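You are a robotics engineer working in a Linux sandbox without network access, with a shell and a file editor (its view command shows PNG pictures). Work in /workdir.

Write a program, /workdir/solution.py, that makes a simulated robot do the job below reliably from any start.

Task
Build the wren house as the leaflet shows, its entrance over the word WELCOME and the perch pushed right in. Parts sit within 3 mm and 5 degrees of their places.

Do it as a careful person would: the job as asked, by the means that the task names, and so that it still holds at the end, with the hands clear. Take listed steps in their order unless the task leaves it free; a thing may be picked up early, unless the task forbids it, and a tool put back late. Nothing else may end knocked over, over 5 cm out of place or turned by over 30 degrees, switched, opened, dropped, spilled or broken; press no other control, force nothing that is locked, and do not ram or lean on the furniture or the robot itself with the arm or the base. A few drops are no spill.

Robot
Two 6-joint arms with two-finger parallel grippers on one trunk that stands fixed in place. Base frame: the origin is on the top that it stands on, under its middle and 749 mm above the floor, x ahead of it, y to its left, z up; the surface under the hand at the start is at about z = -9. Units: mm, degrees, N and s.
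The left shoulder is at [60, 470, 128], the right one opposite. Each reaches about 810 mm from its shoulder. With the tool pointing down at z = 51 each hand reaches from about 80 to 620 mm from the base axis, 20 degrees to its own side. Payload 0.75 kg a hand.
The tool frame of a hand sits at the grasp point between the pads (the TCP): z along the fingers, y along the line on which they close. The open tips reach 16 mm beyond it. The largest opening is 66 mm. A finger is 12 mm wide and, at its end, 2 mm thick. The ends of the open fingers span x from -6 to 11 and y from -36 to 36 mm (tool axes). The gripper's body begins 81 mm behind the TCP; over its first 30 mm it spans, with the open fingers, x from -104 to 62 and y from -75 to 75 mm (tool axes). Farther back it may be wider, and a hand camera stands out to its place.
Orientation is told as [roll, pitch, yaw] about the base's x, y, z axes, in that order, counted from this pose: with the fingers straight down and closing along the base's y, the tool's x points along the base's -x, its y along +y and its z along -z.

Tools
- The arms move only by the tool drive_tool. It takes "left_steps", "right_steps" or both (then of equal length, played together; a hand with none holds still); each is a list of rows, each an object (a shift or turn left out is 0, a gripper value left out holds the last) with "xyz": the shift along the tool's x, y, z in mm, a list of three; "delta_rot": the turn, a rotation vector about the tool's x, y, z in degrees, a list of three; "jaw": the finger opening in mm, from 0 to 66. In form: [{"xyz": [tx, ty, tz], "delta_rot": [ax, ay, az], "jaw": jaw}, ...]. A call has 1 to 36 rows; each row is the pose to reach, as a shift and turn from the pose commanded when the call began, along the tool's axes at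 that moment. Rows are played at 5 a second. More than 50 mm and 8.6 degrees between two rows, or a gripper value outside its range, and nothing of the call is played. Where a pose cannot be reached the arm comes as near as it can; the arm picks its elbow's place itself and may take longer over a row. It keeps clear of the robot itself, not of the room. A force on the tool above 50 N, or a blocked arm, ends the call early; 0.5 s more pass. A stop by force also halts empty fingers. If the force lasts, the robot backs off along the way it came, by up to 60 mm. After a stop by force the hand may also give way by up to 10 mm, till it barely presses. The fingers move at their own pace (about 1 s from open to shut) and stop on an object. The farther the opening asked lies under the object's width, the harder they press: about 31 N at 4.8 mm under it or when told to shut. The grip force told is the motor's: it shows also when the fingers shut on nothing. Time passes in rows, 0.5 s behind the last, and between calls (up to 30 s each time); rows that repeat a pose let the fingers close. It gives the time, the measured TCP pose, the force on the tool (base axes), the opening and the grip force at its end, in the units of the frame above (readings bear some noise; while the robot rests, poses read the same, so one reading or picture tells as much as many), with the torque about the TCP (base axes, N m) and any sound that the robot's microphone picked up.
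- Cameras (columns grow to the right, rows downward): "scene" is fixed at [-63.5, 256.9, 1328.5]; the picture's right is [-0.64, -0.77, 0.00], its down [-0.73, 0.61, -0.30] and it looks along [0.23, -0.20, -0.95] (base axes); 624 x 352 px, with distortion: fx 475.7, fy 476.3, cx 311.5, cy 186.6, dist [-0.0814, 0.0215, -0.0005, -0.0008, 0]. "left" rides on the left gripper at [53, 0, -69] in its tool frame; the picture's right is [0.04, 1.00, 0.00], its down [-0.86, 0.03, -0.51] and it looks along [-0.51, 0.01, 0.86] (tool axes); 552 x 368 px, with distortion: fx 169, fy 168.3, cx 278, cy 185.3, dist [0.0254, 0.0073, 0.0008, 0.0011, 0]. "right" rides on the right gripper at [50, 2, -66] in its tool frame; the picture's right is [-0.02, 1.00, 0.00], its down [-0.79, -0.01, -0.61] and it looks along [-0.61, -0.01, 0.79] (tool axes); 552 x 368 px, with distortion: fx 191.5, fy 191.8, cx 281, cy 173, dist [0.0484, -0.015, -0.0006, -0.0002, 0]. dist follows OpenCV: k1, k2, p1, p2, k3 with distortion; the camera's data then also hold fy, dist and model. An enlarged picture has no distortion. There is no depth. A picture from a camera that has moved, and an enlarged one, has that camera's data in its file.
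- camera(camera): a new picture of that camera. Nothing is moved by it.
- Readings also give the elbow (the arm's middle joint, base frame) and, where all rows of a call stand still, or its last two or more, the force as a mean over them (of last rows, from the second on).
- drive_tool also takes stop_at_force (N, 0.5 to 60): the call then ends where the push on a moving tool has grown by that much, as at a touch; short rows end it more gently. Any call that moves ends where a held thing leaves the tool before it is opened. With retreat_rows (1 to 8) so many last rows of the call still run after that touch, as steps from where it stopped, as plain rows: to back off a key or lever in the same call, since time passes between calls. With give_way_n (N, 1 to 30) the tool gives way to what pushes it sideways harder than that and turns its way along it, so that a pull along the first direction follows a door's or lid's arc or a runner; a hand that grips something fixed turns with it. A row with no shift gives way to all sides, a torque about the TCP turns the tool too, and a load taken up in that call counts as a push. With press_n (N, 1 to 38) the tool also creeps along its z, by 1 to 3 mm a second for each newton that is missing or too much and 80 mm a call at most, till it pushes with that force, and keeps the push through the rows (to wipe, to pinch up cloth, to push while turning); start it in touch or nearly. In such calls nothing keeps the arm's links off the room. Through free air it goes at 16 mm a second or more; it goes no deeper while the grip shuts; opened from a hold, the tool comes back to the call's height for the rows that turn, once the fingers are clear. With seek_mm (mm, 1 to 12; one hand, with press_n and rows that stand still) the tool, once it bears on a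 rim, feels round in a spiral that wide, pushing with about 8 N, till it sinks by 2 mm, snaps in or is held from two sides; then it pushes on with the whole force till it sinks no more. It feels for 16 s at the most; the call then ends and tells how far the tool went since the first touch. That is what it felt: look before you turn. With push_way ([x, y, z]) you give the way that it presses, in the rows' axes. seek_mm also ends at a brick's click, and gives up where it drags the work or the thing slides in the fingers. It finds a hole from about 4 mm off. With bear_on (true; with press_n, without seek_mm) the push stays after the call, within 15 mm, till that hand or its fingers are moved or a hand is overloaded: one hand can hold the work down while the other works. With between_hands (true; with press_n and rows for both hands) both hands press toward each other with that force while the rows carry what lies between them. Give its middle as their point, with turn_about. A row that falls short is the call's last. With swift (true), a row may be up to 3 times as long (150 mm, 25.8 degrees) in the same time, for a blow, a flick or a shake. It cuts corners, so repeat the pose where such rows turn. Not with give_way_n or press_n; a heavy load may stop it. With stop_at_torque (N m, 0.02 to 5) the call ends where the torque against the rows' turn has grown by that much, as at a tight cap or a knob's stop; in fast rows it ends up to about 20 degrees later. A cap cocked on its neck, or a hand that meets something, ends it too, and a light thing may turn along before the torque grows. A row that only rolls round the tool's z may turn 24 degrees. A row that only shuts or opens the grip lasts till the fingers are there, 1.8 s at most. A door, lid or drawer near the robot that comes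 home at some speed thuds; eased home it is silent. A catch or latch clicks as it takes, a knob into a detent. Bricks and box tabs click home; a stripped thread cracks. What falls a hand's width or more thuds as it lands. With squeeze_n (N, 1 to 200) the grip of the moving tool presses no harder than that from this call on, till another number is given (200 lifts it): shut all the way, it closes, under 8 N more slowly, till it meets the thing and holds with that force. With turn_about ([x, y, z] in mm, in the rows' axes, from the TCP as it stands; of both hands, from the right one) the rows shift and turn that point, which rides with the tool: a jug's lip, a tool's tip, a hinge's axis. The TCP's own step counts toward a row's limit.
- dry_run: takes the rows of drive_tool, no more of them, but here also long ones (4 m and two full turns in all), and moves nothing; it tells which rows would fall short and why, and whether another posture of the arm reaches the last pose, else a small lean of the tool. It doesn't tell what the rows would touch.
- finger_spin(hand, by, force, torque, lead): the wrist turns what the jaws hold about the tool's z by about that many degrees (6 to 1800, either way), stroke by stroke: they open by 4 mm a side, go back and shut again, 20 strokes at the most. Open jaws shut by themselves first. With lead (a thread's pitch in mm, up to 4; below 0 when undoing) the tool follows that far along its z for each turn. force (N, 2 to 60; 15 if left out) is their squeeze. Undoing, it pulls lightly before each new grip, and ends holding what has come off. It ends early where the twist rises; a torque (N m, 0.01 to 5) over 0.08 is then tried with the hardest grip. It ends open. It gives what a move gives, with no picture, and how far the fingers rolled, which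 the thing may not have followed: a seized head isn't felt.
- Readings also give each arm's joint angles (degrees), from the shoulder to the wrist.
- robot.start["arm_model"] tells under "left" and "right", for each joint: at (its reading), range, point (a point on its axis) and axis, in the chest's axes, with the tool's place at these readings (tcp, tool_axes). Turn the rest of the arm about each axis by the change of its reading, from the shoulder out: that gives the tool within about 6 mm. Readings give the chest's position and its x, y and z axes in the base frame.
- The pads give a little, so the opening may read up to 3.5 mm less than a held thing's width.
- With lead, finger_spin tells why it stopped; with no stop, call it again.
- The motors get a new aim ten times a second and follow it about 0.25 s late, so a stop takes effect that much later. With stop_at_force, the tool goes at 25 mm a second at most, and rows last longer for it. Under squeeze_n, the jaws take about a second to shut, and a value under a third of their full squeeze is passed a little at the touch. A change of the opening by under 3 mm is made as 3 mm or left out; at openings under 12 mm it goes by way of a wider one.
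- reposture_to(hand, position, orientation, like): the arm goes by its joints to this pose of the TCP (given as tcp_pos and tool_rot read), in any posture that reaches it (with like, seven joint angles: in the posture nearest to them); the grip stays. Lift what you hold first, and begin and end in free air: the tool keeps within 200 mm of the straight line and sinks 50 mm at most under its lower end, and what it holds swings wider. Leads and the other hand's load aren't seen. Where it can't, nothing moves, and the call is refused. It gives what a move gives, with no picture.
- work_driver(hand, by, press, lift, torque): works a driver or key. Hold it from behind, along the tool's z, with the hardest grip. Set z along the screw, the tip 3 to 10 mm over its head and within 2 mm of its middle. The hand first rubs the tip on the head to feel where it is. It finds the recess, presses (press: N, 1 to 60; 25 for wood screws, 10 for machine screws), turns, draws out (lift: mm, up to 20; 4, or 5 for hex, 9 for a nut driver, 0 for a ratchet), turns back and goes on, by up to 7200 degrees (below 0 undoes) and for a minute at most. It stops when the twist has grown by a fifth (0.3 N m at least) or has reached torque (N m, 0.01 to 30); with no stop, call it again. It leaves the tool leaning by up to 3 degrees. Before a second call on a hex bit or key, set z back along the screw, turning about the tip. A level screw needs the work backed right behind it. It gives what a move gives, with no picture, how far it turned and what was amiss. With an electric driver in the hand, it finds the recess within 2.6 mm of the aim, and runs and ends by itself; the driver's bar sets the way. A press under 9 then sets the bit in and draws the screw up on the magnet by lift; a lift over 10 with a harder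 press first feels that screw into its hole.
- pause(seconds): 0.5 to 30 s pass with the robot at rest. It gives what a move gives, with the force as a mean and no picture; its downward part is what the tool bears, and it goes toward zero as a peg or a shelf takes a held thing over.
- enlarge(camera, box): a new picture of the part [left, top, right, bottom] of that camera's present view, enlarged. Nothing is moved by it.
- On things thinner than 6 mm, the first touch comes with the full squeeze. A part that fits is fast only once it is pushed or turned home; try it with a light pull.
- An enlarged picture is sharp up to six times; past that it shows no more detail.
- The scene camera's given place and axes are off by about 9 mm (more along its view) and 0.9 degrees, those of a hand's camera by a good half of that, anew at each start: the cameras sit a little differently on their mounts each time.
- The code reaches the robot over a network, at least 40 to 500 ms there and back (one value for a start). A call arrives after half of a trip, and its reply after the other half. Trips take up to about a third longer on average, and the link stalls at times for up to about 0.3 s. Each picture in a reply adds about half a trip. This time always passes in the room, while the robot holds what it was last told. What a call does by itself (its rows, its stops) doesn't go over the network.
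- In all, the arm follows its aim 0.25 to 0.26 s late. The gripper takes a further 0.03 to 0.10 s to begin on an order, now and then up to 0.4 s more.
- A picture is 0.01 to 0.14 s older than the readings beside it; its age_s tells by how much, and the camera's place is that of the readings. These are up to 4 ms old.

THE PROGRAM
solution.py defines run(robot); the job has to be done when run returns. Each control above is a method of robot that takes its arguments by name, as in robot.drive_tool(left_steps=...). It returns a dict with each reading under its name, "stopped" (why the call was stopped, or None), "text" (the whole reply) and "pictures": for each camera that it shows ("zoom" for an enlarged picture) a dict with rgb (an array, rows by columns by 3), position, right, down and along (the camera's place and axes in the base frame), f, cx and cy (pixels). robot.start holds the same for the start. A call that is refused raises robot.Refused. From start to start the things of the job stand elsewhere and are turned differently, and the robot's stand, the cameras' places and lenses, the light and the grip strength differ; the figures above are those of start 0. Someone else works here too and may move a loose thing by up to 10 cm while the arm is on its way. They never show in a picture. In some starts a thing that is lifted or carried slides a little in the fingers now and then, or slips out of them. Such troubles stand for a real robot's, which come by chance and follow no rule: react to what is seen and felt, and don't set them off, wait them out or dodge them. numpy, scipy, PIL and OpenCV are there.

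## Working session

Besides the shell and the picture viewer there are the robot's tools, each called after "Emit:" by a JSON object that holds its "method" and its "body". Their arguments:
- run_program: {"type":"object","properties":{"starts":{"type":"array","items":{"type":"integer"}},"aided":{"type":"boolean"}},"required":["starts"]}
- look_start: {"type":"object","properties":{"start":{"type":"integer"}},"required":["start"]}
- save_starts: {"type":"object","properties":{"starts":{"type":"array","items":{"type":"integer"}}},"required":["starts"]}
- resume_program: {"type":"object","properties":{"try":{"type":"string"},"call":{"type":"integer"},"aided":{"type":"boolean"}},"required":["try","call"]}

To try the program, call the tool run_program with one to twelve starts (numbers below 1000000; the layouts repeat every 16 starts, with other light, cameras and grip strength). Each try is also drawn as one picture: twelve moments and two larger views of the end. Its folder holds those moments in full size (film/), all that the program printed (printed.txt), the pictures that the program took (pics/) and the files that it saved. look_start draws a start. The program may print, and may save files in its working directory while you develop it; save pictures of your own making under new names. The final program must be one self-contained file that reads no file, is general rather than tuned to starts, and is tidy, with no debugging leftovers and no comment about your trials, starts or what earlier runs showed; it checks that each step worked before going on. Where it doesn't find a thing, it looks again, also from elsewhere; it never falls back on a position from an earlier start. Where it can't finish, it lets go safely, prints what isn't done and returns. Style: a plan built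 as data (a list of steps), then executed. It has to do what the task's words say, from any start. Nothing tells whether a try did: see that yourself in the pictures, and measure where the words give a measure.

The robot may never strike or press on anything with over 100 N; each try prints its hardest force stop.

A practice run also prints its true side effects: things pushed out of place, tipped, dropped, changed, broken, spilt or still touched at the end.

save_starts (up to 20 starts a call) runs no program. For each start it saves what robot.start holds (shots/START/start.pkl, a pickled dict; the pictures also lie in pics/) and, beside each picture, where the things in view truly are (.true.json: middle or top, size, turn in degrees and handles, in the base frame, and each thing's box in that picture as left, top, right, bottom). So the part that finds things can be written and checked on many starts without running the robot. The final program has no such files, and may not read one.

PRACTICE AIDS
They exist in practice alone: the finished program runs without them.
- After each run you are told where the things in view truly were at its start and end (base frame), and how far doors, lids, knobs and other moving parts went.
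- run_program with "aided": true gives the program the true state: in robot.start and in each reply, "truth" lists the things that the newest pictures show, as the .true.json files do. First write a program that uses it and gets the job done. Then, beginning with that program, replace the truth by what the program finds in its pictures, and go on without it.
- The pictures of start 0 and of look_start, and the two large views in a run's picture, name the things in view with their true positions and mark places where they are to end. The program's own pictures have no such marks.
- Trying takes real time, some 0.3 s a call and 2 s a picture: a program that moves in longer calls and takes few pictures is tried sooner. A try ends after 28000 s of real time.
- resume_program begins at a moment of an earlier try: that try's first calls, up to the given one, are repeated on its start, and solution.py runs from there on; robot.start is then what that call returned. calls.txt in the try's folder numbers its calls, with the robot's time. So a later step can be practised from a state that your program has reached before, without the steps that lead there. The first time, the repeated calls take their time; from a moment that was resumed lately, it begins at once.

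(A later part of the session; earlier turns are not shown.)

```bash
cd /workdir && cat src/h_job.py
```

```text
# ---------------------------------------------------------------- the plan

@dataclass(eq=False)
class Seat:
    """Where a part goes, and how. Lengths are those of the kit at its nominal size."""
    kind: str
    place: np.ndarray                   # its pose when home, in the floor's frame
    hosts: tuple                        # the parts that take it, besides the floor
    lips: list                          # the points of it that go in first
    knobs: list                         # where to press to get each of these home
    way: tuple = ((16, 0), (7.5, 0))    # its stations on the way in: how far before home, and how far aside
    short: float = 0.                   # it is let go this far before home, where the fingers would be in the way
    tilt: float = 0.                    # and it is held turned by this much about its own y till then
    leeway: float = 0.55                # how exactly it has to be lined up
    sense: int = -1                     # which way along its own z it goes in
    tight: bool = False                 # it takes a firm push, with the other hand behind the house


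Step = namedtuple("Step", "title action seat")


def gable_seat(kind, end):
    return Seat(kind, shift(y=MIDDLE + end * HALF_SPAN) @ turn(z=90 + 90 * end), (), [(-30, 0, 0), (30, 0, 0)],
                [(0, 0, 112)] * 2, ((18, 0), (9.5, 0)))


def board_seat(side, height):
    """It comes down between the roof pegs, which centre it, and then goes against the grooves' higher, inner walls."""
    way = tuple((z - height, aside) for z, aside in ((100, 4), (88.7, 4), (88.7, -1.3), (82, -1.6)))
    return Seat("board", shift(54 * side, MIDDLE, height) @ turn(z=-90 * side), GABLES, [(-51, 0, 0), (51, 0, 0)],
                [(-20, 0, 40), (20, 0, 40)], way, 0 if height else 10)


def slat_seat(side, distance):
    upper = distance == UPPER_PEG
    return Seat("slat", shift(y=MIDDLE) @ on_slope(side, distance), GABLES, [(0, -HALF_SPAN, 0), (0, HALF_SPAN, 0)],
                [(0, -38, 9), (0, 38, 9)], short=9 * upper, tilt=-9 * side * upper)


BEAM_SEAT = Seat("beam", shift(0, MIDDLE, 107) @ turn(z=90), GABLES, [(-56.5, 0, 5), (56.5, 0, 5)],
                 [(-45, 0, 30), (45, 0, 30)], ((19, -0.2), (7, -0.2), (1, -0.2)), leeway=0.4)
POT_SEAT = Seat("pot", shift(0, MIDDLE, 137), ("beam",), [(0, 0, 0)], [(0, 9, 36)])
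PERCH_SEAT = Seat("perch", shift(0, MIDDLE - HALF_SPAN - 8, PERCH_HEIGHT) @ turn(x=-90), ("entrance gable",),
                  [(0, 0, TENON)], [(0, 0, -42)], ((19, 0), (11, 0)), leeway=0.5, sense=1, tight=True)

PLAN = [
    Step("find the parts", "survey", None),
    Step("lay the floor within reach of both hands", "lay_floor", None),
    Step("plain gable onto the back pegs", "fit", gable_seat("plain gable", 1)),
    Step("entrance gable onto the pegs over WELCOME", "fit", gable_seat("entrance gable", -1)),
    Step("first lower side board", "fit", board_seat(1, 0)),
    Step("second lower side board", "fit", board_seat(-1, 0)),
    Step("first upper side board", "fit", board_seat(-1, 40)),
    Step("second upper side board", "fit", board_seat(1, 40)),
    Step("ridge beam", "fit", BEAM_SEAT),
    Step("first lower roof slat", "fit", slat_seat(1, LOWER_PEG)),
    Step("second lower roof slat", "fit", slat_seat(-1, LOWER_PEG)),
    Step("first upper roof slat", "fit", slat_seat(-1, UPPER_PEG)),
    Step("second upper roof slat", "fit", slat_seat(1, UPPER_PEG)),
    Step("chimney pot", "fit", POT_SEAT),
    Step("perch, pushed right in", "fit", PERCH_SEAT),
    Step("look the house over", "inspect", None),
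]

# The turns about its middle that leave a part the same.
HALF_TURNS, ANY_TURN = [rot(), rot(z=180), rot(x=180), rot(y=180)], [rot(z=angle) for angle in range(0, 360, 30)]
TWINS = {"board": HALF_TURNS, "slat": HALF_TURNS, "beam": HALF_TURNS[:2], "pot": ANY_TURN, "perch": ANY_TURN}

# How a part is held: spots for the fingertips with their prices, the axes across and into it, its thickness
# there, and the tool's leans (best first).
Hold = namedtuple("Hold", "spots across down thickness leans")
LEANS = (0, 10, -10, 20, -20, 30, -30, 40, -40)
HOLDS = {**dict.fromkeys(GABLES, Hold({(0, 0, 80): 0, (0, 0, 96): 4}, (0, 1, 0), (0, 0, -1), 16, LEANS)),
         "board": Hold({(x, 0, 27): abs(x) / 11 for x in (0, 9, -9, 18, -18)}, (0, 1, 0), (0, 0, -1), 10, LEANS),
         "beam": Hold({(0, 0, 15): 0}, (0, 1, 0), (0, 0, -1), 14, LEANS),
         "slat": Hold({(0, y, z): abs(y) / 15 + z + 1.5 for y in (0, 12, -12) for z in (-1.5, 0.3, 2.8)}, (1, 0, 0), (0, 0, -1), 40, LEANS),
         "pot": Hold({(0, 0, 16): 0}, (0, 1, 0), (0, 0, -1), 23, (*LEANS, 55, -55, 70, -70, 85, -85)),
         "perch": Hold({(0, 1, -26): 0}, (1, 0, 0), (0, 1, 0), 12, (45, -45, 35, -35, 55, -55, 15, -15))}
# One that has fallen on a face is taken by a peg or by its edges, and handed over.
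PEG_HOLDS = [Hold({tuple(apply(T, (0, 4 * face, 7))): 0}, T[:3, 0], T[:3, :3] @ unit((0, face, -0.3)), 2 * PEG_RADIUS, LEANS[:3])
             for T in (on_slope(1, UPPER_PEG), on_slope(-1, UPPER_PEG)) for face in (1, -1)]
EDGE_HOLDS = {**dict.fromkeys(GABLES, PEG_HOLDS),
              "board": [Hold({(36, 3.3, 20): 0, (36, 1, 20): 2}, (0, 0, 1), (0, 1, 0), 40, LEANS)],
              "beam": [Hold({(x, 5, 15): 0 for x in (36, -36)}, (0, 0, 1), (0, 1, 0), 30, LEANS)]}
Grasp = namedtuple("Grasp", "cost pilot part grip thickness jaw twin seat_twin", defaults=[None] * 5)
LEVEL_LEANS = (27, -27, 35, -35, 45, -45)      # for a level push close over the work top


def raised(tool, by):
    """A tool pose shifted as nearly upward as the pads allow."""
    return moved(tool, by * unit(UP - tool[2, 1] * tool[:3, 1]))


def edgewise(kind, grip):
    return kind in EDGE_HOLDS and abs(grip[1, 1]) < 0.7


def tip_touches(leans):
    """Tool poses that touch the origin from behind with the leading corner of the fingertips."""
    return [turn(y=lean) @ pose(-FINGERTIP + (4.8 * np.sign(lean), 0, 0)) for lean in leans]


# Views of the first survey for the left hand: the spot looked at, the slant of the view and the roll about it.
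SURVEY = [((300, 250), (0.3, -0.1), 20), ((420, 260), (0, -0.35), 90), ((430, 260), (-0.25, 0), 165),
          ((290, 260), (-0.3, -0.2), 130), ((430, 260), (0.5, 0), -10), ((370, 260), (0, 0.35), -85),
          ((230, 60), (0.1, -0.3), -20), ((380, 0), (0.45, -0.3), 30), ((370, 0), (0, -0.45), 100)]
SURVEY_BOX = (138, 20, 414, 204)
HOUSE_HEIGHT = 215.     # with room to spare
SPARE = 16.             # by how much the fingers open to leave a part
HARDEST_PUSH = 30.
HOPELESS = 60.          # the price from which on a pose isn't tried


class Builder:
    """Carries out the steps of the plan."""

    def __init__(self, robot):
        self.world = World(robot)
        self.left, self.right = self.pilots = [Pilot(self.world, hand) for hand in self.world.hands]
        self.floor = self.free_ground = self.seat = self.backer = None
        self.origins, self.fitted, self.lost, self.shunned, self.reckoned, self.tours = {}, {}, [], [], [], 0

    def other(self, pilot):
        return self.right if pilot is self.left else self.left

    def sized(self, T):
        return pose(T[:3, 3] * self.world.scale(), T[:3, :3])

    def house(self):
        return [part.solid() for part in (self.floor, *self.fitted.values())]

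    def twins(self, kind):
        middle = SHAPES[kind].middle * self.world.scale()
        return [pose(middle, R) @ pose(-middle) for R in TWINS.get(kind, [rot()])]

    # ---- finding things

    def park(self, pilot):
        pilot.travel(hand_pose((290, 500 * pilot.arm.sign, 230), (0, 0, -70 * pilot.arm.sign)))

    def park_both(self):
        for pilot in sorted(self.pilots, key=lambda pilot: len(pilot.load())):
            with suppress(Trouble, self.world.robot.Refused):
                self.stand_down()
                self.park(pilot)

    def tour(self):
        """Pictures of the whole work top, each time from somewhat other places."""
        pictures, change = [], 35 * bool(self.tours) * rot(z=137.5 * self.tours)[0]
        self.tours += 1
        self.park(self.right)
        for pilot in self.pilots:
            mirror = np.array([1, pilot.arm.sign, 1])
            for spot, slant, roll in SURVEY:
                with suppress(Trouble):
                    pilot.travel(pilot.viewpoint(mirror * (change + (*spot, 20)), mirror * (*slant, -1), 300, roll * pilot.arm.sign))
                    pictures += [pilot.picture(), pilot.picture(box=SURVEY_BOX)]
            self.park(pilot)
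        return pictures

    def survey(self, _):
        world, pictures = self.world, self.tour()
        if not world.parts:
            calibrate(world.belief, pictures[::2])
            for hand in world.hands:
                hand.cast = colour_cast([picture for picture in pictures[::2] if picture.hand is hand])
        missing = take_stock(world, pictures)
        if missing:
            raise Trouble("not found: " + ", ".join(missing))
        tell_gables_apart(world, pictures)
        self.floor = next(part for part in world.parts if part.kind == "floor")
        world.table = self.floor.pose()[2, 3] - FLOOR_THICKNESS * world.scale()
        chart = Chart(pictures)
        world.fixtures += leaflet(chart, self.floor.pose()[:3, 3], world.table)
        self.free_ground = free_ground(chart, world.parts, world.table)
        self.origins = {part: part.pose() for part in world.parts}

    def look(self, pilots, points, doubts):
        """Takes a picture of some points with each pilot and follows the doubted parts in them."""
        return self.world.track([pilot.picture(None if pilot is self.backer else points) for pilot in pilots], doubts)

    def check(self, pilots, part, doubt=1.):
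        """Looks at a part, with all that it bears, and tells whether it shows."""
        points = np.vstack([member.solid().outward(member.shape.hull) for member in part.family()])
        return self.look(pilots, points, {part: doubt})[part] > 0.45

    def make_sure(self, pilots, part, doubt, tolerance):
        """Sees that a part on the work top is still about where it is believed."""
        before = part.pose()
        if not self.check(pilots, part, doubt):
            self.lost.append(part)
        if self.lost or sum(apart(before, part.pose())) > tolerance:
            raise Trouble(f"the {part.kind} isn't where it was")

    def station(self, pilot, target, directions, distances, avoid=()):
        """Brings a camera to the first of these views that it can take with room to spare."""
        obstacles = pilot.obstacles() + list(avoid)
        for direction, distance in product(directions, distances):
            poses = [pilot.viewpoint(target, direction, distance, roll) for roll in range(0, 360, 20)]
            for T in sorted(poses, key=lambda T: pilot.length(pilot.arm.q, pilot.hand.joints_for(T))):
                q = pilot.hand.joints_for(T)
                if pilot.arm.room(q) > 4 and pilot.clearance(q, obstacles) >= pilot.MARGIN:
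                    return pilot.travel(T)
        raise Trouble(f"the {pilot.arm.side} hand finds no place to look from")

    def look_round(self, pilot, spot, slants, distance):
        pictures = []
        for slant in slants:
            with suppress(Trouble):
                self.station(pilot, spot, [(*slant, -1)], (distance, distance + 50))
                pictures += [pilot.picture(), pilot.picture(box=SURVEY_BOX)]
        return pictures

    def refind(self, part):
        """Looks for a part that isn't where it was believed: first nearby, then everywhere."""
        spot = np.r_[part.solid().middle[:2], 20]
        self.stand_down()
        for pilot in self.pilots:
            pilot.rise(self.world.table + HOUSE_HEIGHT)
        pilot = min(self.pilots, key=lambda pilot: (len(pilot.load()), -spot[1] * pilot.arm.sign))
        self.park(self.other(pilot))
        pictures = self.look_round(pilot, spot, [(0.35, 0), (0, 0.35), (-0.35, 0), (0, -0.35)], 290)
        for everywhere in (False, True):
            pictures += self.tour() if everywhere else []
            if pictures and (find_house if part.family()[1:] else find_again)(self.world, pictures, part):
                if part.kind in GABLES:
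                    tell_gables_apart(self.world, pictures)
                return
        raise Trouble(f"the {part.kind} is lost")

    # ---- taking things

    def grips(self, holds):
        """Tool poses on a part, each with its price and the part's thickness there."""
        for hold in holds:
            for (spot, price), lean, flip in product(hold.spots.items(), hold.leans, (1, -1)):
                across = flip * np.array(hold.across)
                tips = self.sized(pose(spot, np.c_[np.cross(across, hold.down), across, hold.down])) @ turn(y=lean)
                yield 0.1 * abs(abs(lean) - hold.leans[0]) + price, tips @ pose(-FINGERTIP), hold.thickness * self.world.scale()

    def awkwardness(self, pilot, tools, jaw, obstacles):
        """A price for joints near their limits and for tight places, at these tool poses."""
        joints = [pilot.hand.joints_for(T) for T in tools]
        room = min(map(pilot.arm.room, joints))
        if room < 0:
            return np.inf
        solids = [pilot.hand.solids(q, jaw) for q in joints]
        fingers = min(least_gap(s[:2], obstacles, 8.) for s in solids)
        body = min(least_gap(s[2:], obstacles, 16.) for s in solids)
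        body = min([body] + [s[2].lowest() - self.world.table - RACK_HEIGHT for s in solids])
        strain = 0.25 * max(16 - room, 0) + 0.07 * max(60 - min(q[2] for q in joints), 0)
        return strain + 3 * max(2.5 - fingers, 0) + 0.3 * (8 - fingers) + 0.15 * (16 - body + max(8 - body, 0) ** 2)

    def grasps(self, pilot, parts, seat, direct):
        """Ways for a hand to take one of the parts (if direct, also into the seat), with their prices."""
        def at_seat(grip):
            if not direct:
                return 8 if edgewise(seat.kind, grip) else 60 * (1 + (RESTS[seat.kind][0] @ grip[:3, 2])[2]) ** 2
            tools = [self.goal(seat, back) @ grip for back in (seat.short + 1, seat.way[0][0] / 2 + seat.short, seat.way[0][0] + 21)]
            camera_up, _, rise = tools[0][2, :3]
            stance = 10 + 10 * rise + seat.tight * (25 * (rise < -0.9) - 1.5 * camera_up)
            return self.awkwardness(pilot, tools, thickness + 5, house) + stance if rise < 0 else np.inf

        def at_rest(part, tool, jaw):
            ground = min(part.solid().lowest(), self.world.table + TRAY_HEIGHT)
            scrape = ground + 0.5 - Solid(FINGERS[1], tool).lowest()
            failed = sum(sum(apart(tool, T)) < 12 for T in self.shunned)
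            return self.awkwardness(pilot, [raised(tool, up) for up in (0, 25, 60)], jaw, around[part]) + 5 * max(scrape, 0) + 6 * failed

        house, twins, best = pilot.obstacles(parts, other_arm=False), self.twins(seat.kind), np.inf
        around = {part: pilot.obstacles([part], other_arm=bool(part.bearer)) for part in parts}
< truncated lines 274-529 >
...          self.watch(part, seat, 0.15)
        for (_, was), (back, aside) in zip(way, way[1:]):
            if aside != was:
                pilot.slide(tool(back, aside), 3)
            pilot.advance(tool(back + (aside != was), aside), lip, seat.sense * axes[:, 2])
            self.watch(part, seat, 0.5, 2.)
            lips = self.lips(part, seat)
            if seat.tight and abs(lips[:, :2]).max() < 1.5:
                self.pinch(pilot, part, seat)
            elif self.to_go(part, seat) > back + 2.5 and self.slant(part, seat) < 2.5 and abs(lips[:, :2]).max() < 1.5:
                pilot.press(tool(max(self.to_go(part, seat) - 5, seat.short - 1), aside), axes, 1)
                self.watch(part, seat, 0.5, 2.)
            if self.to_go(part, seat) > back + 2.5 or self.slant(part, seat) > 3.5 or lips[:, 1].max() > aside + 3.5:
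                return False
        return True

    def pinch(self, pilot, part, seat):
        """Both hands press toward each other, harder whenever the part stands still, till it is home or the fingers slip."""
        def tip():
            return apply(arm.fk(arm.q), FINGERTIP)

        arm, backer, axis = pilot.arm, self.backer.arm, seat.sense * self.goal(seat)[:3, 2]
        line, stand, knob = arm.fk(arm.q), backer.q, np.array(seat.knobs[0]) * self.world.scale()
        way = np.clip(np.linalg.solve(arm.jacobian(arm.q, tip()), np.r_[axis, 0, 0, 0]) / 0.03, -1, 1)
        force, most, reach = 4., HARDEST_PUSH, tip() @ axis + self.to_go(part, seat)
        arm.trim = backer.trim = 0.
        for _ in range(30):
            before, stray = self.to_go(part, seat), tip() - apply(line, FINGERTIP)
            line, on_rim = moved(line, axis * (axis @ stray)), before > TENON - 0.7 and force > 12
            if force > most or on_rim or tip() @ axis + before > reach + 14 or np.linalg.norm(np.cross(stray, axis)) > 7:
                break
            backer.lean(stand, -force * axis)
            arm.lean(arm.ik(line), force * axis, way)
            self.watch(part, seat, 1., 1., [pilot])
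            if not pilot.load():
                off = apply(self.goal(seat, self.to_go(part, seat)), knob) - apply(part.pose(), knob)
                line = moved(line, tip() + off - apply(line, FINGERTIP))
            if self.to_go(part, seat) < 0.7:
                most = min(most, force + 2.5)
            force += 2.5 * (before - self.to_go(part, seat) < 1)
        for share in (0.35, 0.5, 1.):
            arm.relax(share)
            backer.relax(share)

    def draw_out(self, pilot, part, seat):
        lips = self.lips(part, seat)
        if abs(lips[:, :2]).max() < 25:
            way = max(seat.way[0][0] + 8 - lips[:, 2].min(), 0)
            pilot.slide(moved(pilot.hand.pose(), -seat.sense * self.goal(seat)[:3, 2] * way))

    def insert(self, pilot, part, seat):
        """Takes a held part into its seat."""
        first, aside = seat.way[0]
        self.post_watcher(pilot, seat, [self.goal(seat, back) @ inv(part.local()) for back in (0, first + 21)])
        self.make_sure([self.other(pilot)], self.floor, 1, 12)
        pilot.travel(self.goal(seat, first + 18, aside) @ inv(part.local()), 30)
        self.watch(part, seat, 1.)
        offset = np.zeros(3)
        for tries in range(8):
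            pilot.slide(self.goal(seat, first + 6, aside) @ inv(part.local()), 6)
            self.watch(part, seat, 0.3, 1. + bool(tries))
            if seat.tight:
                self.back_up(self.other(pilot))
                self.watch(part, seat, 0.1, 2.)
            if self.enter(pilot, part, seat, [(back, min(wide, 1) if tries % 2 else wide) for back, wide in seat.way], offset):
                break
            sunk = -self.lips(part, seat)[:, 2] @ (seat.lips - np.mean(seat.lips, 0))
            offset = 0.4 * seat.leeway * np.sqrt(tries) * rot(z=137.5 * tries)[1] + (seat.kind == "board") * np.clip(sunk / 200, -0.6, 0.6)
            self.draw_out(pilot, part, seat)
        else:
            raise Trouble(f"the {part.kind} won't go in")
        for effort in range(3):
            if seat.tight or self.to_go(part, seat) < seat.short * 1.3 + 1.2 or self.slant(part, seat) > 10:
                break
            pilot.press(self.goal(seat, seat.short - 1 if seat.short else -1 - 2 * effort) @ inv(part.local()), self.goal(seat)[:3, :3], effort)
            self.watch(part, seat, 0.5, 2.)

    def settle(self, part, seat, back):
        """Believes a part in its seat, about so far before home."""
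        part.put(self.floor, inv(self.floor.pose()) @ self.goal(seat, back), SEATED + back * np.array([0, 0, 1.3, 0.4, 0.4, 0]),
                 self.sized(seat.place))

    def let_go(self, pilot, part, seat):
        pilot.arm.relax()
        pilot.arm.grip(pilot.arm.width + (5 if seat.tilt else 7))
        self.settle(part, seat, max(self.to_go(part, seat), 0) / (1 if seat.tight else 3))
        self.fitted[seat] = part
        pilot.slide(moved(pilot.hand.pose(), -seat.sense * self.goal(seat)[:3, 2] * 40))
        self.appraise(pilot, part, seat)

    def appraise(self, pilot, part, seat):
        """Looks from two sides at a part that a hand has just left."""
        if self.backer:
            self.watch(part, seat, 0.3, 3.)
            self.post_watcher(pilot, seat, [])
        self.watch(part, seat, 0.3, 3.)

    def tamp(self, part, seat, effort):
        """Presses with shut fingers on the end of a part that isn't home."""
        knob = self.sized(pose(seat.knobs[self.lips(part, seat)[:, 2].argmax()], rot(x=90 - 90 * seat.sense)))
        pilots = [pilot for pilot in self.pilots if pilot is not self.backer]
        pilot, tool = self.poke(pilots, self.goal(seat) @ knob, tip_touches(LEVEL_LEANS[1::2] if seat.tight else LEANS[:5]), 0, [part])
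        back = -seat.sense * self.goal(seat)[:3, 2]
        start = moved(tool, back * (self.to_go(part, seat) + 30))
        if seat.tight:
            self.back_up(self.other(pilot))
        else:
            self.post_watcher(pilot, seat, [tool, start])
        pilot.travel(start)
        pilot.arm.grip(0)
        pilot.slide(moved(tool, back * (self.to_go(part, seat) + 2 + 8 * seat.tight)), 6)
        if seat.tight:
            touch = inv(self.goal(seat) @ knob) @ tool
            for gap in (5, 3):
                self.watch(part, seat, 0.3, 2.)
                T = pose(apply(part.pose(), knob[:3, 3]), (self.goal(seat) @ knob)[:3, :3]) @ touch
                pilot.approach(moved(T, back * gap), FINGERTIP, back, 0.8)
            pilot.advance(moved(T, -back * 2), FINGERTIP, -back)
            self.pinch(pilot, part, seat)
        else:
            pilot.press(moved(tool, -back * (1 + 2 * effort)), self.goal(seat)[:3, :3], effort)
        pilot.slide(start)
        pilot.arm.grip(10 if seat.tight else 40)
        self.settle(part, seat, max(self.to_go(part, seat), 0) / 2)
        self.appraise(pilot, part, seat)

    def drive_home(self, seat):
        """Sees to it that a part that has been let go sits right down; one that won't counts as loose again."""
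        part = self.fitted[seat]
        for effort in range(3):
            if self.to_go(part, seat) < (1 if seat.tight else 1.3) or abs(self.lips(part, seat)[:, :2]).max() > 4:
                break
            self.tamp(part, seat, effort)
        if self.to_go(part, seat) > 2 or abs(self.lips(part, seat)[:, :2]).max() > 4:
            raise Trouble(f"the {part.kind} won't go home")

    def hold_out(self, pilot, part):
        """Holds a part upright in the air, where the other hand can take it from above."""
        def cost(site):
            tool, taker = site @ inv(part.local()), self.other(pilot)
            giving = self.awkwardness(pilot, [tool, tool @ shift(z=-50)], pilot.arm.width, obstacles) + 10 * max(tool[2, 2], 0)
            if giving > HOPELESS or least_gap([Solid(part.shape, site, self.world.scale())], obstacles, 30.) < 30:
                return np.inf
            around = obstacles + pilot.hand.solids(pilot.hand.joints_for(tool), pilot.arm.width)[2:]
            taking = min(self.awkwardness(taker, [raised(site @ grip, up) for up in (0, 70)], 40, around) for grip in grips)
            return giving + taking + pilot.length(pilot.arm.q, pilot.hand.joints_for(tool)) / 200

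        obstacles, grips = pilot.obstacles(other_arm=False), [grip for _, grip, _ in self.grips([HOLDS[part.kind]])][:2]
        places = product((220, 300, 380), range(-120, 121, 60), (70, 130, 190), range(0, 360, 30), self.twins(part.kind)[::2])
        site = min((shift(x, y, z) @ turn(z=angle) @ twin for x, y, z, angle, twin in places), key=cost)
        if cost(site) > HOPELESS:
            raise Trouble(f"the {part.kind} can't be handed over")
        self.stand_down()
        self.park(self.other(pilot))
        pilot.travel(site @ inv(part.local()), 20)
        self.check([pilot], part)

    def fetch(self, seat):
        """The hand that holds the part for a seat, and the part. One that lies awkwardly is first brought somewhere better."""
        def better(site):
            probe.kind = seat.kind
            probe.put(None, site, RESTING)
            return self.choose(seat, True, [probe]).cost < min(grasp.cost - 10, 20)

        for pilot in self.pilots:
            if pilot.load():
                return pilot, pilot.load()[0]
        self.seat, probe = None, self.world.probe
        if not self.fitted:
            self.lay_floor(None)
        grasp, parts = self.choose(seat), None
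        for _ in range(2):
            interim = self.choose(seat, False, parts) if grasp.cost > 22 else grasp
            if interim.cost >= grasp.cost - 16:
                break
            pilot, part = self.pick(interim)
            if edgewise(part.kind, interim.grip):
                self.hold_out(pilot, part)
            else:
                self.set_down(pilot, part, better)
            grasp, parts = self.choose(seat, True, [part]), [part]
            if not part.bearer:
                break
        self.seat = seat
        return self.pick(grasp)

    def fit(self, seat):
        if seat not in self.fitted:
            pilot, part = self.fetch(seat)
            self.insert(pilot, part, seat)
            self.let_go(pilot, part, seat)
        self.drive_home(seat)
        self.seat = None

    def look_over(self, doubts, slant):
        """Looks at the house with both hands, from across its corners."""
        self.stand_down()
        for pilot in self.pilots:
            directions = [(slant * k, -pilot.arm.sign, z) for z in (-0.6, -1.2) for k in (1, 0.7, 0.4, 0)] @ self.floor.pose()[:3, :3].T
            self.station(pilot, apply(self.floor.pose(), (0, MIDDLE, 70)), directions, (270, 320))
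            if pilot.arm.width < 60:
                pilot.arm.grip(66)
        return self.look(self.pilots, apply(self.floor.pose(), box(-85, 85, -100, 100, -10, 165)), doubts)

    def inspect(self, _):
        for step in PLAN:
            if step.seat and step.seat not in self.fitted:
                self.fit(step.seat)
        views = [self.look_over({self.floor: 3}, slant) for slant in (0.7, -0.7)]
        for seat, part in self.fitted.items():
            if part.kind != "board" and max(shown[part] for shown in views) < 0.5:
                self.seat = None if part.kind in GABLES else seat
                raise Trouble(f"the {part.kind} doesn't show in its place")
            if self.to_go(part, seat) > 2 and part.kind not in WALLS:
                self.drive_home(seat)
            middle = pose(part.shape.middle)
            mm, degrees = apart(part.pose() @ middle, self.floor.pose() @ self.sized(seat.place) @ middle)
            if mm > 3 or degrees > 5:
                raise Trouble(f"the {part.kind} sits {mm:.1f} mm and {degrees:.1f} degrees off")

    # ---- when something has gone wrong

    def reckon(self, part, seat):
        """Finds out what has become of a part that was let go, or fell, near its seat."""
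        self.settle(part, seat, 4)
        shows = self.look_over({self.floor: 3, part: 1}, -0.7 * np.sign(seat.place[0, 3] + 0.1))[part] > 0.55
        stuck = seat in self.reckoned and self.to_go(part, seat) > 2 and not seat.tight
        self.reckoned.append(seat)
        if not shows or stuck or abs(self.lips(part, seat)[:, :2]).max() > 2.5:
            del self.fitted[seat]
            part.put(None, part.pose(), GRIPPED, pose(part.solid().middle))
            if not shows:
                self.lost.append(part)
                raise Trouble(f"the {part.kind} fell")

    def give_up_hold(self, pilot, part, seat):
        """Opens a hand whose part has slipped out, or has gone far enough into its seat to stay there."""
        if seat and abs(self.lips(part, seat)[:, :2]).max() < 25:
            self.settle(part, seat, 4)
            self.fitted[seat] = part
        else:
            part.put(None, moved(part.pose(), UP * (self.world.table - part.solid().lowest())), RESTING)
            self.lost.append(part)
        pilot.release(7, 40)

    def recover(self, afresh):
        """Finds again what has left the fingers or its place. A held part is put down if the step is to begin afresh."""
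        seat = self.seat
        for pilot in self.pilots:
            for part in pilot.load():
                afresh = afresh or edgewise(part.kind, part.local())
                pilot.arm.grip(0)
                if pilot.arm.width < 2.5 or seat and seat.tight and np.linalg.norm(self.lips(part, seat)) < TENON - 1.5:
                    self.give_up_hold(pilot, part, seat)
                elif seat:
                    self.draw_out(pilot, part, seat)
        while self.lost:
            if self.lost[-1].bearer is None:
                self.refind(self.lost[-1])
            self.lost.pop()
        if seat in self.fitted:
            self.reckon(self.fitted[seat], seat)
        if afresh or not seat:
            self.empty_hands()
        self.park_both()

    def empty_hands(self):
        for pilot in self.pilots:
            for part in pilot.load():
                self.set_down(pilot, part)

    def carry_out(self, step):
        """Does a step, trying again after trouble; tells what stood in the way if it can't be done."""
        for tries in range(10):
            try:
                if tries:
                    self.recover(afresh=tries % 2 == 0)
                return getattr(self, step.action)(step.seat)
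            except (Trouble, self.world.robot.Refused) as trouble:
                obstacle = str(trouble)
        return obstacle

    def withdraw(self):
        with suppress(Trouble, self.world.robot.Refused):
            self.empty_hands()
        self.park_both()


def run(robot):
    builder = Builder(robot)
    for done, step in enumerate(PLAN):
        obstacle = builder.carry_out(step)
        if obstacle:
            print(f"Stopped: {obstacle}. Not done: " + "; ".join(step.title for step in PLAN[done:]))
            break
    builder.withdraw()
```

```bash
cd /workdir && sed -n 272,532p src/h_job.py
```

```text
        house, twins, best = pilot.obstacles(parts, other_arm=False), self.twins(seat.kind), np.inf
        around = {part: pilot.obstacles([part], other_arm=bool(part.bearer)) for part in parts}
        holds = [HOLDS[seat.kind]] + ([] if direct else EDGE_HOLDS.get(seat.kind, []))
        for cost, grip, thickness in sorted(self.grips(holds), key=lambda g: g[0]):
            if cost > best:
                return
            fitting, seat_twin = min(((at_seat(twin @ grip), twin) for twin in twins), key=lambda f: f[0])
            for part, twin, spare in product(parts, twins, (20, 12, 7)):
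                tool = part.pose() @ twin @ grip
                if abs(tool[2, 1]) < (0.27 if part.kind in ROUND else 0.7) and tool[2, 2] < -0.5 and cost + fitting + 20 / spare < best:
                    total = cost + fitting + 20 / spare + at_rest(part, tool, thickness + spare)
                    best = min(best, total)
                    yield Grasp(total, pilot, part, twin @ grip, thickness, thickness + spare, twin, seat_twin)

    def choose(self, seat, direct=True, parts=None):
        """The best grasp on one of the parts. If none are given, any loose one of the kind will do, but one at the house goes first."""
        parts = parts or [part for part in self.world.parts if part.kind == seat.kind and part.bearer is None]
        parts = [part for part in parts if least_gap([part.solid()], self.house(), 10.) < 10] or parts
        grasps = [grasp for pilot in self.pilots if pilot.hand is not parts[0].bearer for grasp in self.grasps(pilot, parts, seat, direct)]
        return min(grasps, key=lambda grasp: grasp.cost, default=Grasp(np.inf, None, parts[0]))

    def pick(self, grasp):
        """Takes a part, lifts it and sees how it sits in the fingers."""
        pilot, part = grasp.pilot, grasp.part
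        if grasp.cost >= HOPELESS:
            self.lost.append(part)
            raise Trouble(f"no hand can get at the {part.kind} as it lies")
        self.take(grasp)
        part.put(pilot.hand, part.local() @ grasp.twin @ inv(grasp.seat_twin), GRIPPED, pose(FINGERTIP))
        pilot.slide(raised(pilot.hand.pose(), 45))
        self.check([pilot], part, 0.5)
        return pilot, part

    def take(self, grasp):
        """Shuts a hand on a part, having seen at each stage that it is still there. If the other hand has it, that one lets go."""
        _, pilot, part, grip, thickness, jaw, *_ = grasp
        other = self.other(pilot)
        if not other.load() and least_gap(pilot.hand.solids(pilot.joints(raised(part.pose() @ grip, 40)), jaw), other.solids(), 50.) < 50:
            self.stand_down()
            self.park(other)
        self.shunned.append(part.pose() @ grip)
        over = max(27, APEX * self.world.scale() - apply(grip, FINGERTIP)[2]) if part.kind in GABLES else 27
        pilot.travel(raised(part.pose() @ grip, over + 28))
        pilot.arm.grip(max(jaw, 40))
        self.make_sure([pilot], part, 4, 15)
        pilot.arm.grip(jaw)
        pilot.slide(raised(part.pose() @ grip, over))
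        self.make_sure([pilot], part, 1, 10)
        tool = part.pose() @ grip
        back = unit(delta(tool, raised(tool, 1))[:3])
        pilot.approach(raised(tool, over), FINGERTIP, back, 0.3 + (jaw - thickness) / 25)
        pilot.advance(tool, FINGERTIP, -back, 3)
        self.make_sure([pilot], part, 1, 4)
        pilot.arm.relax()
        pilot.arm.grip(0)
        if not -4 < pilot.arm.width - thickness < 2.5:
            self.lost.append(part)
            pilot.arm.grip(jaw)
            pilot.slide(raised(pilot.hand.pose(), 60))
            raise Trouble(f"the fingers missed the {part.kind}")
        self.shunned.pop()
        giver, held = part.bearer, inv(pilot.hand.pose()) @ part.pose()
        error = delta(pose(FINGERTIP), held @ grip @ pose(FINGERTIP)) * (1, 0, 1, 0, 1, 0)
        part.put(pilot.hand, nudge(pose(FINGERTIP), error) @ pose(-FINGERTIP) @ inv(grip), GRIPPED, pose(FINGERTIP))
        if giver:
            other.release(9, 50)
        for neighbour in self.world.parts:
            if neighbour.bearer is None:
                neighbour.loosen(2 * NUDGED)

    # ---- setting things down

    def elbow_room(self, part, T):
        """How far a part that lay at T would be from the racks and whatever else was on the work top at first."""
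        cells = ((apply(T, part.shape.skin * self.world.scale()) - PLAN_CORNER)[:, :2] / Chart.STEP).astype(int)
        return self.free_ground[tuple(np.clip(cells, 0, np.array(self.free_ground.shape) - 1).T)].min()

    def lower(self, pilot, part, site):
        """Carries a part to a pose on the work top and lets go of it there."""
        pilot.travel(moved(site @ inv(part.local()), UP * 35), 20)
        self.check(self.pilots, part)
        pilot.slide(site @ inv(part.local()), 6)
        pilot.advance(moved(site @ inv(part.local()), -UP), FINGERTIP, -UP)
        pilot.arm.relax()
        pilot.arm.grip(pilot.arm.width + SPARE)
        part.put(None, site, RESTING)
        pilot.slide(raised(pilot.hand.pose(), 60))
        self.make_sure(self.pilots, part, 1, 40)

    def sites(self, part):
        """Poses to put a part down at, with their prices: where its like lay at first, and free spots of the work top."""
        if part.kind not in WALLS:
            yield from ((0, T) for other, T in self.origins.items() if other.kind == part.kind)
        rests = RESTS[part.kind][1:] if edgewise(part.kind, part.local()) else RESTS[part.kind][:1]
        for x, y, angle, rest in product(range(130, 480, 30), range(-390, 391, 30), range(0, 360, 30), rests):
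            solid = Solid(part.shape, pose((x, y, 0), rot(z=angle) @ rest), self.world.scale())
            site = moved(solid.T, UP * (self.world.table - solid.lowest()))
            if self.elbow_room(part, site) > 6:
                yield 2 + abs(x - 280) / 50, site

    def set_down(self, pilot, part, suits=lambda site: True):
        """Puts a held part on a free spot, if possible one that suits."""
        def price(option):
            base, site, tool = option
            gap = least_gap([Solid(part.shape, site, self.world.scale())], obstacles, 25.)
            if gap < 6:
                return np.inf
            return base + (25 - gap) / 5 + self.awkwardness(pilot, [tool, raised(tool, 50)], pilot.arm.width + SPARE, obstacles)

        obstacles, options, tried = pilot.obstacles(other_arm=False), [], []
        for (base, site), twin in product(self.sites(part), self.twins(part.kind)):
            tool = site @ twin @ inv(part.local())
            if tool[2, 2] < -0.5 and abs(tool[2, 1]) < 0.27:
                options.append((base + pilot.length(pilot.arm.q, pilot.hand.joints_for(tool)) / 200, site @ twin, tool))
        for cost, site in sorted(((price(option), option[1]) for option in options), key=lambda priced: priced[0]):
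            if cost < (12 if tried else HOPELESS) and all(sum(apart(site, other)) > 70 for other in tried):
                tried.append(site)
                if suits(site):
                    tried = [site]
                    break
        if not tried:
            raise Trouble(f"there is no room to put the {part.kind} down")
        self.stand_down()
        self.park(self.other(pilot))
        self.lower(pilot, part, tried[0])

    def floor_site(self):
        """A free place to build at: the left hand has to reach the entrance's pegs, and the right one to pass the trunk."""
        def cost(site):
            x, y, angle = site
            room = self.elbow_room(self.floor, shift(x, y) @ turn(z=angle))
            cramped = max(1.7 * angle - y - 42, 0) + max(232 - x + 0.4 * y - 1.8 * angle, 0)
            return 0.15 * abs(x - 255) + 0.1 * abs(y) + 0.2 * abs(angle) + cramped - 0.6 * min(room, 20) - 3 * min(room, 10)

        x, y, angle = min(product(range(215, 340, 10), range(-90, 91, 5), range(-9, 10, 3)), key=cost)
        return shift(x, y, self.world.table + FLOOR_THICKNESS * self.world.scale()) @ turn(z=angle)

    def clear_site(self, site):
        """Takes loose parts off the place to build at."""
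        def clear(T):
            return least_gap([Solid(part.shape, T, self.world.scale())], [lot], 2.) > 1

        lot = Solid(self.floor.shape, site, 1.25 * self.world.scale())
        for part in self.world.parts:
            if part is not self.floor and part.on_work_top() and not clear(part.pose()):
                seat = next(step.seat for step in PLAN if step.seat and step.seat.kind == part.kind)
                self.set_down(*self.pick(self.choose(seat, False, [part])), lambda T: apart(T, site)[0] > 190 and clear(T))

    def peg_grasps(self, site):
        for pilot, (x, y), flip in product(self.pilots, FLOOR_PEGS, (1, -1)):
            across = flip * unit((x, y, 0))
            grip = self.sized(pose((x, y, 1.5), np.c_[np.cross(across, -UP), across, -UP])) @ pose(-FINGERTIP)
            tools = [moved(T @ grip, UP * up) for T in (self.floor.pose(), site) for up in (0, 60)]
            cost = self.awkwardness(pilot, tools, 24, pilot.obstacles([self.floor], other_arm=False)) + 0.2 * np.hypot(x, y)
            cost += pilot.length(pilot.hand.joints_for(tools[0]), pilot.hand.joints_for(tools[2])) / 200
            yield Grasp(cost, pilot, self.floor, grip, 2 * PEG_RADIUS, 24)

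    def lay_floor(self, _):
        floor, site = self.floor, self.floor_site()
        for _ in range(3):
            if (np.array(apart(floor.pose(), site)) < (12, 6)).all() and floor.pose()[2, 2] > 0.9997:
                return
            self.clear_site(site)
            grasp = min(self.peg_grasps(site), key=lambda grasp: grasp.cost)
            pilot, watcher = grasp.pilot, self.other(grasp.pilot)
            self.station(watcher, site[:3, 3], [(0, -watcher.arm.sign, -0.8)], (330, 380))
            self.take(grasp)
            pilot.slide(moved(pilot.hand.pose(), UP * 40))
            self.check(self.pilots, floor)
            self.lower(pilot, floor, site)
        raise Trouble("the floor didn't come to lie where it should")

    # ---- fitting parts

    def goal(self, seat, back=0., aside=0.):
        """A part's pose so far before home; it follows the play of the parts that take it."""
        T = self.floor.pose() @ self.sized(seat.place @ shift(z=-seat.sense * back))
        hosts = [(part.pose(), self.floor.pose() @ self.sized(s.place)) for s, part in self.fitted.items() if s.kind in seat.hosts]
        if hosts:
            lips = apply(T, np.array(seat.lips) * self.world.scale())
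            nearest = [min(hosts, key=lambda host: np.linalg.norm(host[0][:3, 3] - lip)) for lip in lips]
            there = np.array([apply(seen @ inv(meant), lip) for (seen, meant), lip in zip(nearest, lips)])
            spin = np.degrees(np.cross(unit(lips[-1] - lips[0]), unit(there[-1] - there[0])))
            T = nudge(T, np.r_[(there - lips).mean(0), spin])
        return T @ shift(y=aside) @ turn(y=seat.tilt * (back > 5))

    def lips(self, part, seat):
        """Where the points that go in first are against home, in the seat's axes; z counts backward."""
        points = np.array(seat.lips) * self.world.scale()
        return (apply(inv(self.goal(seat)) @ part.pose(), points) - points) * (1, 1, -seat.sense)

    def to_go(self, part, seat):
        return self.lips(part, seat)[:, 2].max() / self.world.scale()

    def slant(self, part, seat):
        return np.ptp(self.lips(part, seat)[:, 2])

    def watch(self, part, seat, slip=0.3, shove=1., pilots=None):
        """Looks with both hands at a part and its seat."""
        mouth = apply(self.goal(seat, seat.way[1][0] + 4), np.array(seat.lips)[:, None] + box(-25, 25, -25, 25, -20, 20))
        points = np.vstack([part.solid().outward(part.shape.hull), *mouth])
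        shown = self.look(pilots or self.pilots, points, {self.floor: shove, part: slip})
        if shown[self.floor] < 0.45 and not self.backer:
            self.lost.append(self.floor)
            raise Trouble("the house doesn't show where it should")
        if shown[part] < 0.4:
            raise Trouble(f"the {part.kind} doesn't show where it should")

    def post_watcher(self, pilot, seat, tools):
        """Brings the other hand to where it sees the seat and is out of the way of the tool at these poses."""
        self.stand_down()
        watcher, side = self.other(pilot), np.sign(seat.place[0, 3] + 0.1)
        directions = [(-side * slant, -watcher.arm.sign, -0.5) for slant in (0.25, 0, -0.25)]
        if seat.tight:
            directions = [(x, y, z) for z in (-0.8, -1.3, -2) for y in (0.4, 0.2, 0) for x in (1, -1)] + directions
        self.station(watcher, apply(self.goal(seat, seat.way[1][0] + 4), np.mean(seat.lips, 0)), directions @ self.floor.pose()[:3, :3].T,
                     (230, 270, 320), [solid for T in tools for solid in pilot.hand.solids(pilot.joints(T), 40)])

    def poke(self, pilots, T, touches, jaw, but):
        """The hand and tool pose that best touch T's origin in one of these ways, coming along its z."""
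        def cost(option):
            pilot, tool = option
            tools = [moved(tool, -T[:3, 2] * back) for back in (0, 25)]
            return self.awkwardness(pilot, tools, jaw, obstacles) - 10 * tool[:3, 2] @ T[:3, 2] + 3 * tool[2, 2]

        obstacles = pilots[0].obstacles(but, other_arm=False)
        best = min(((pilot, T @ turn(z=roll) @ touch) for pilot in pilots for roll in range(0, 360, 30) for touch in touches), key=cost)
        if cost(best) > 20:
            raise Trouble("there is no room for the fingers")
        return best

    def back_up(self, backer):
        """Sets a hand's fingertips against the back of the house, opposite the perch."""
        wall = self.floor.pose() @ self.sized(shift(0, MIDDLE + HALF_SPAN + 8, PERCH_HEIGHT) @ turn(x=90))
        _, tool = self.poke([backer], wall @ shift(z=-3), tip_touches(LEVEL_LEANS), 50, [])
        self.stand_down()
        backer.travel(moved(tool, -wall[:3, 2] * 30))
        backer.arm.grip(50)
        backer.slide(tool, 4)
        self.backer = backer

    def stand_down(self):
        backer, self.backer = self.backer, None
        if backer:
            backer.slide(moved(backer.hand.pose(), self.floor.pose()[:3, 1] * 35))

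    def enter(self, pilot, part, seat, way, offset):
        """Lines a part up, with an offset, and takes it through the stations of a way; tells whether it went."""
        def tool(back, aside):
            return self.goal(seat, back, aside) @ pose(offset) @ inv(part.local())

        axes, lip = self.goal(seat)[:3, :3], apply(part.local(), np.mean(seat.lips, 0) * self.world.scale())
        for _ in range(4):
            before = pilot.arm.aim
            pilot.approach(tool(*way[0]), lip, -seat.sense * axes[:, 2], seat.leeway, axes[:, 1])
            if pilot.arm.aim is before:
                break
            self.watch(part, seat, 0.15)
        for (_, was), (back, aside) in zip(way, way[1:]):
            if aside != was:
                pilot.slide(tool(back, aside), 3)
```

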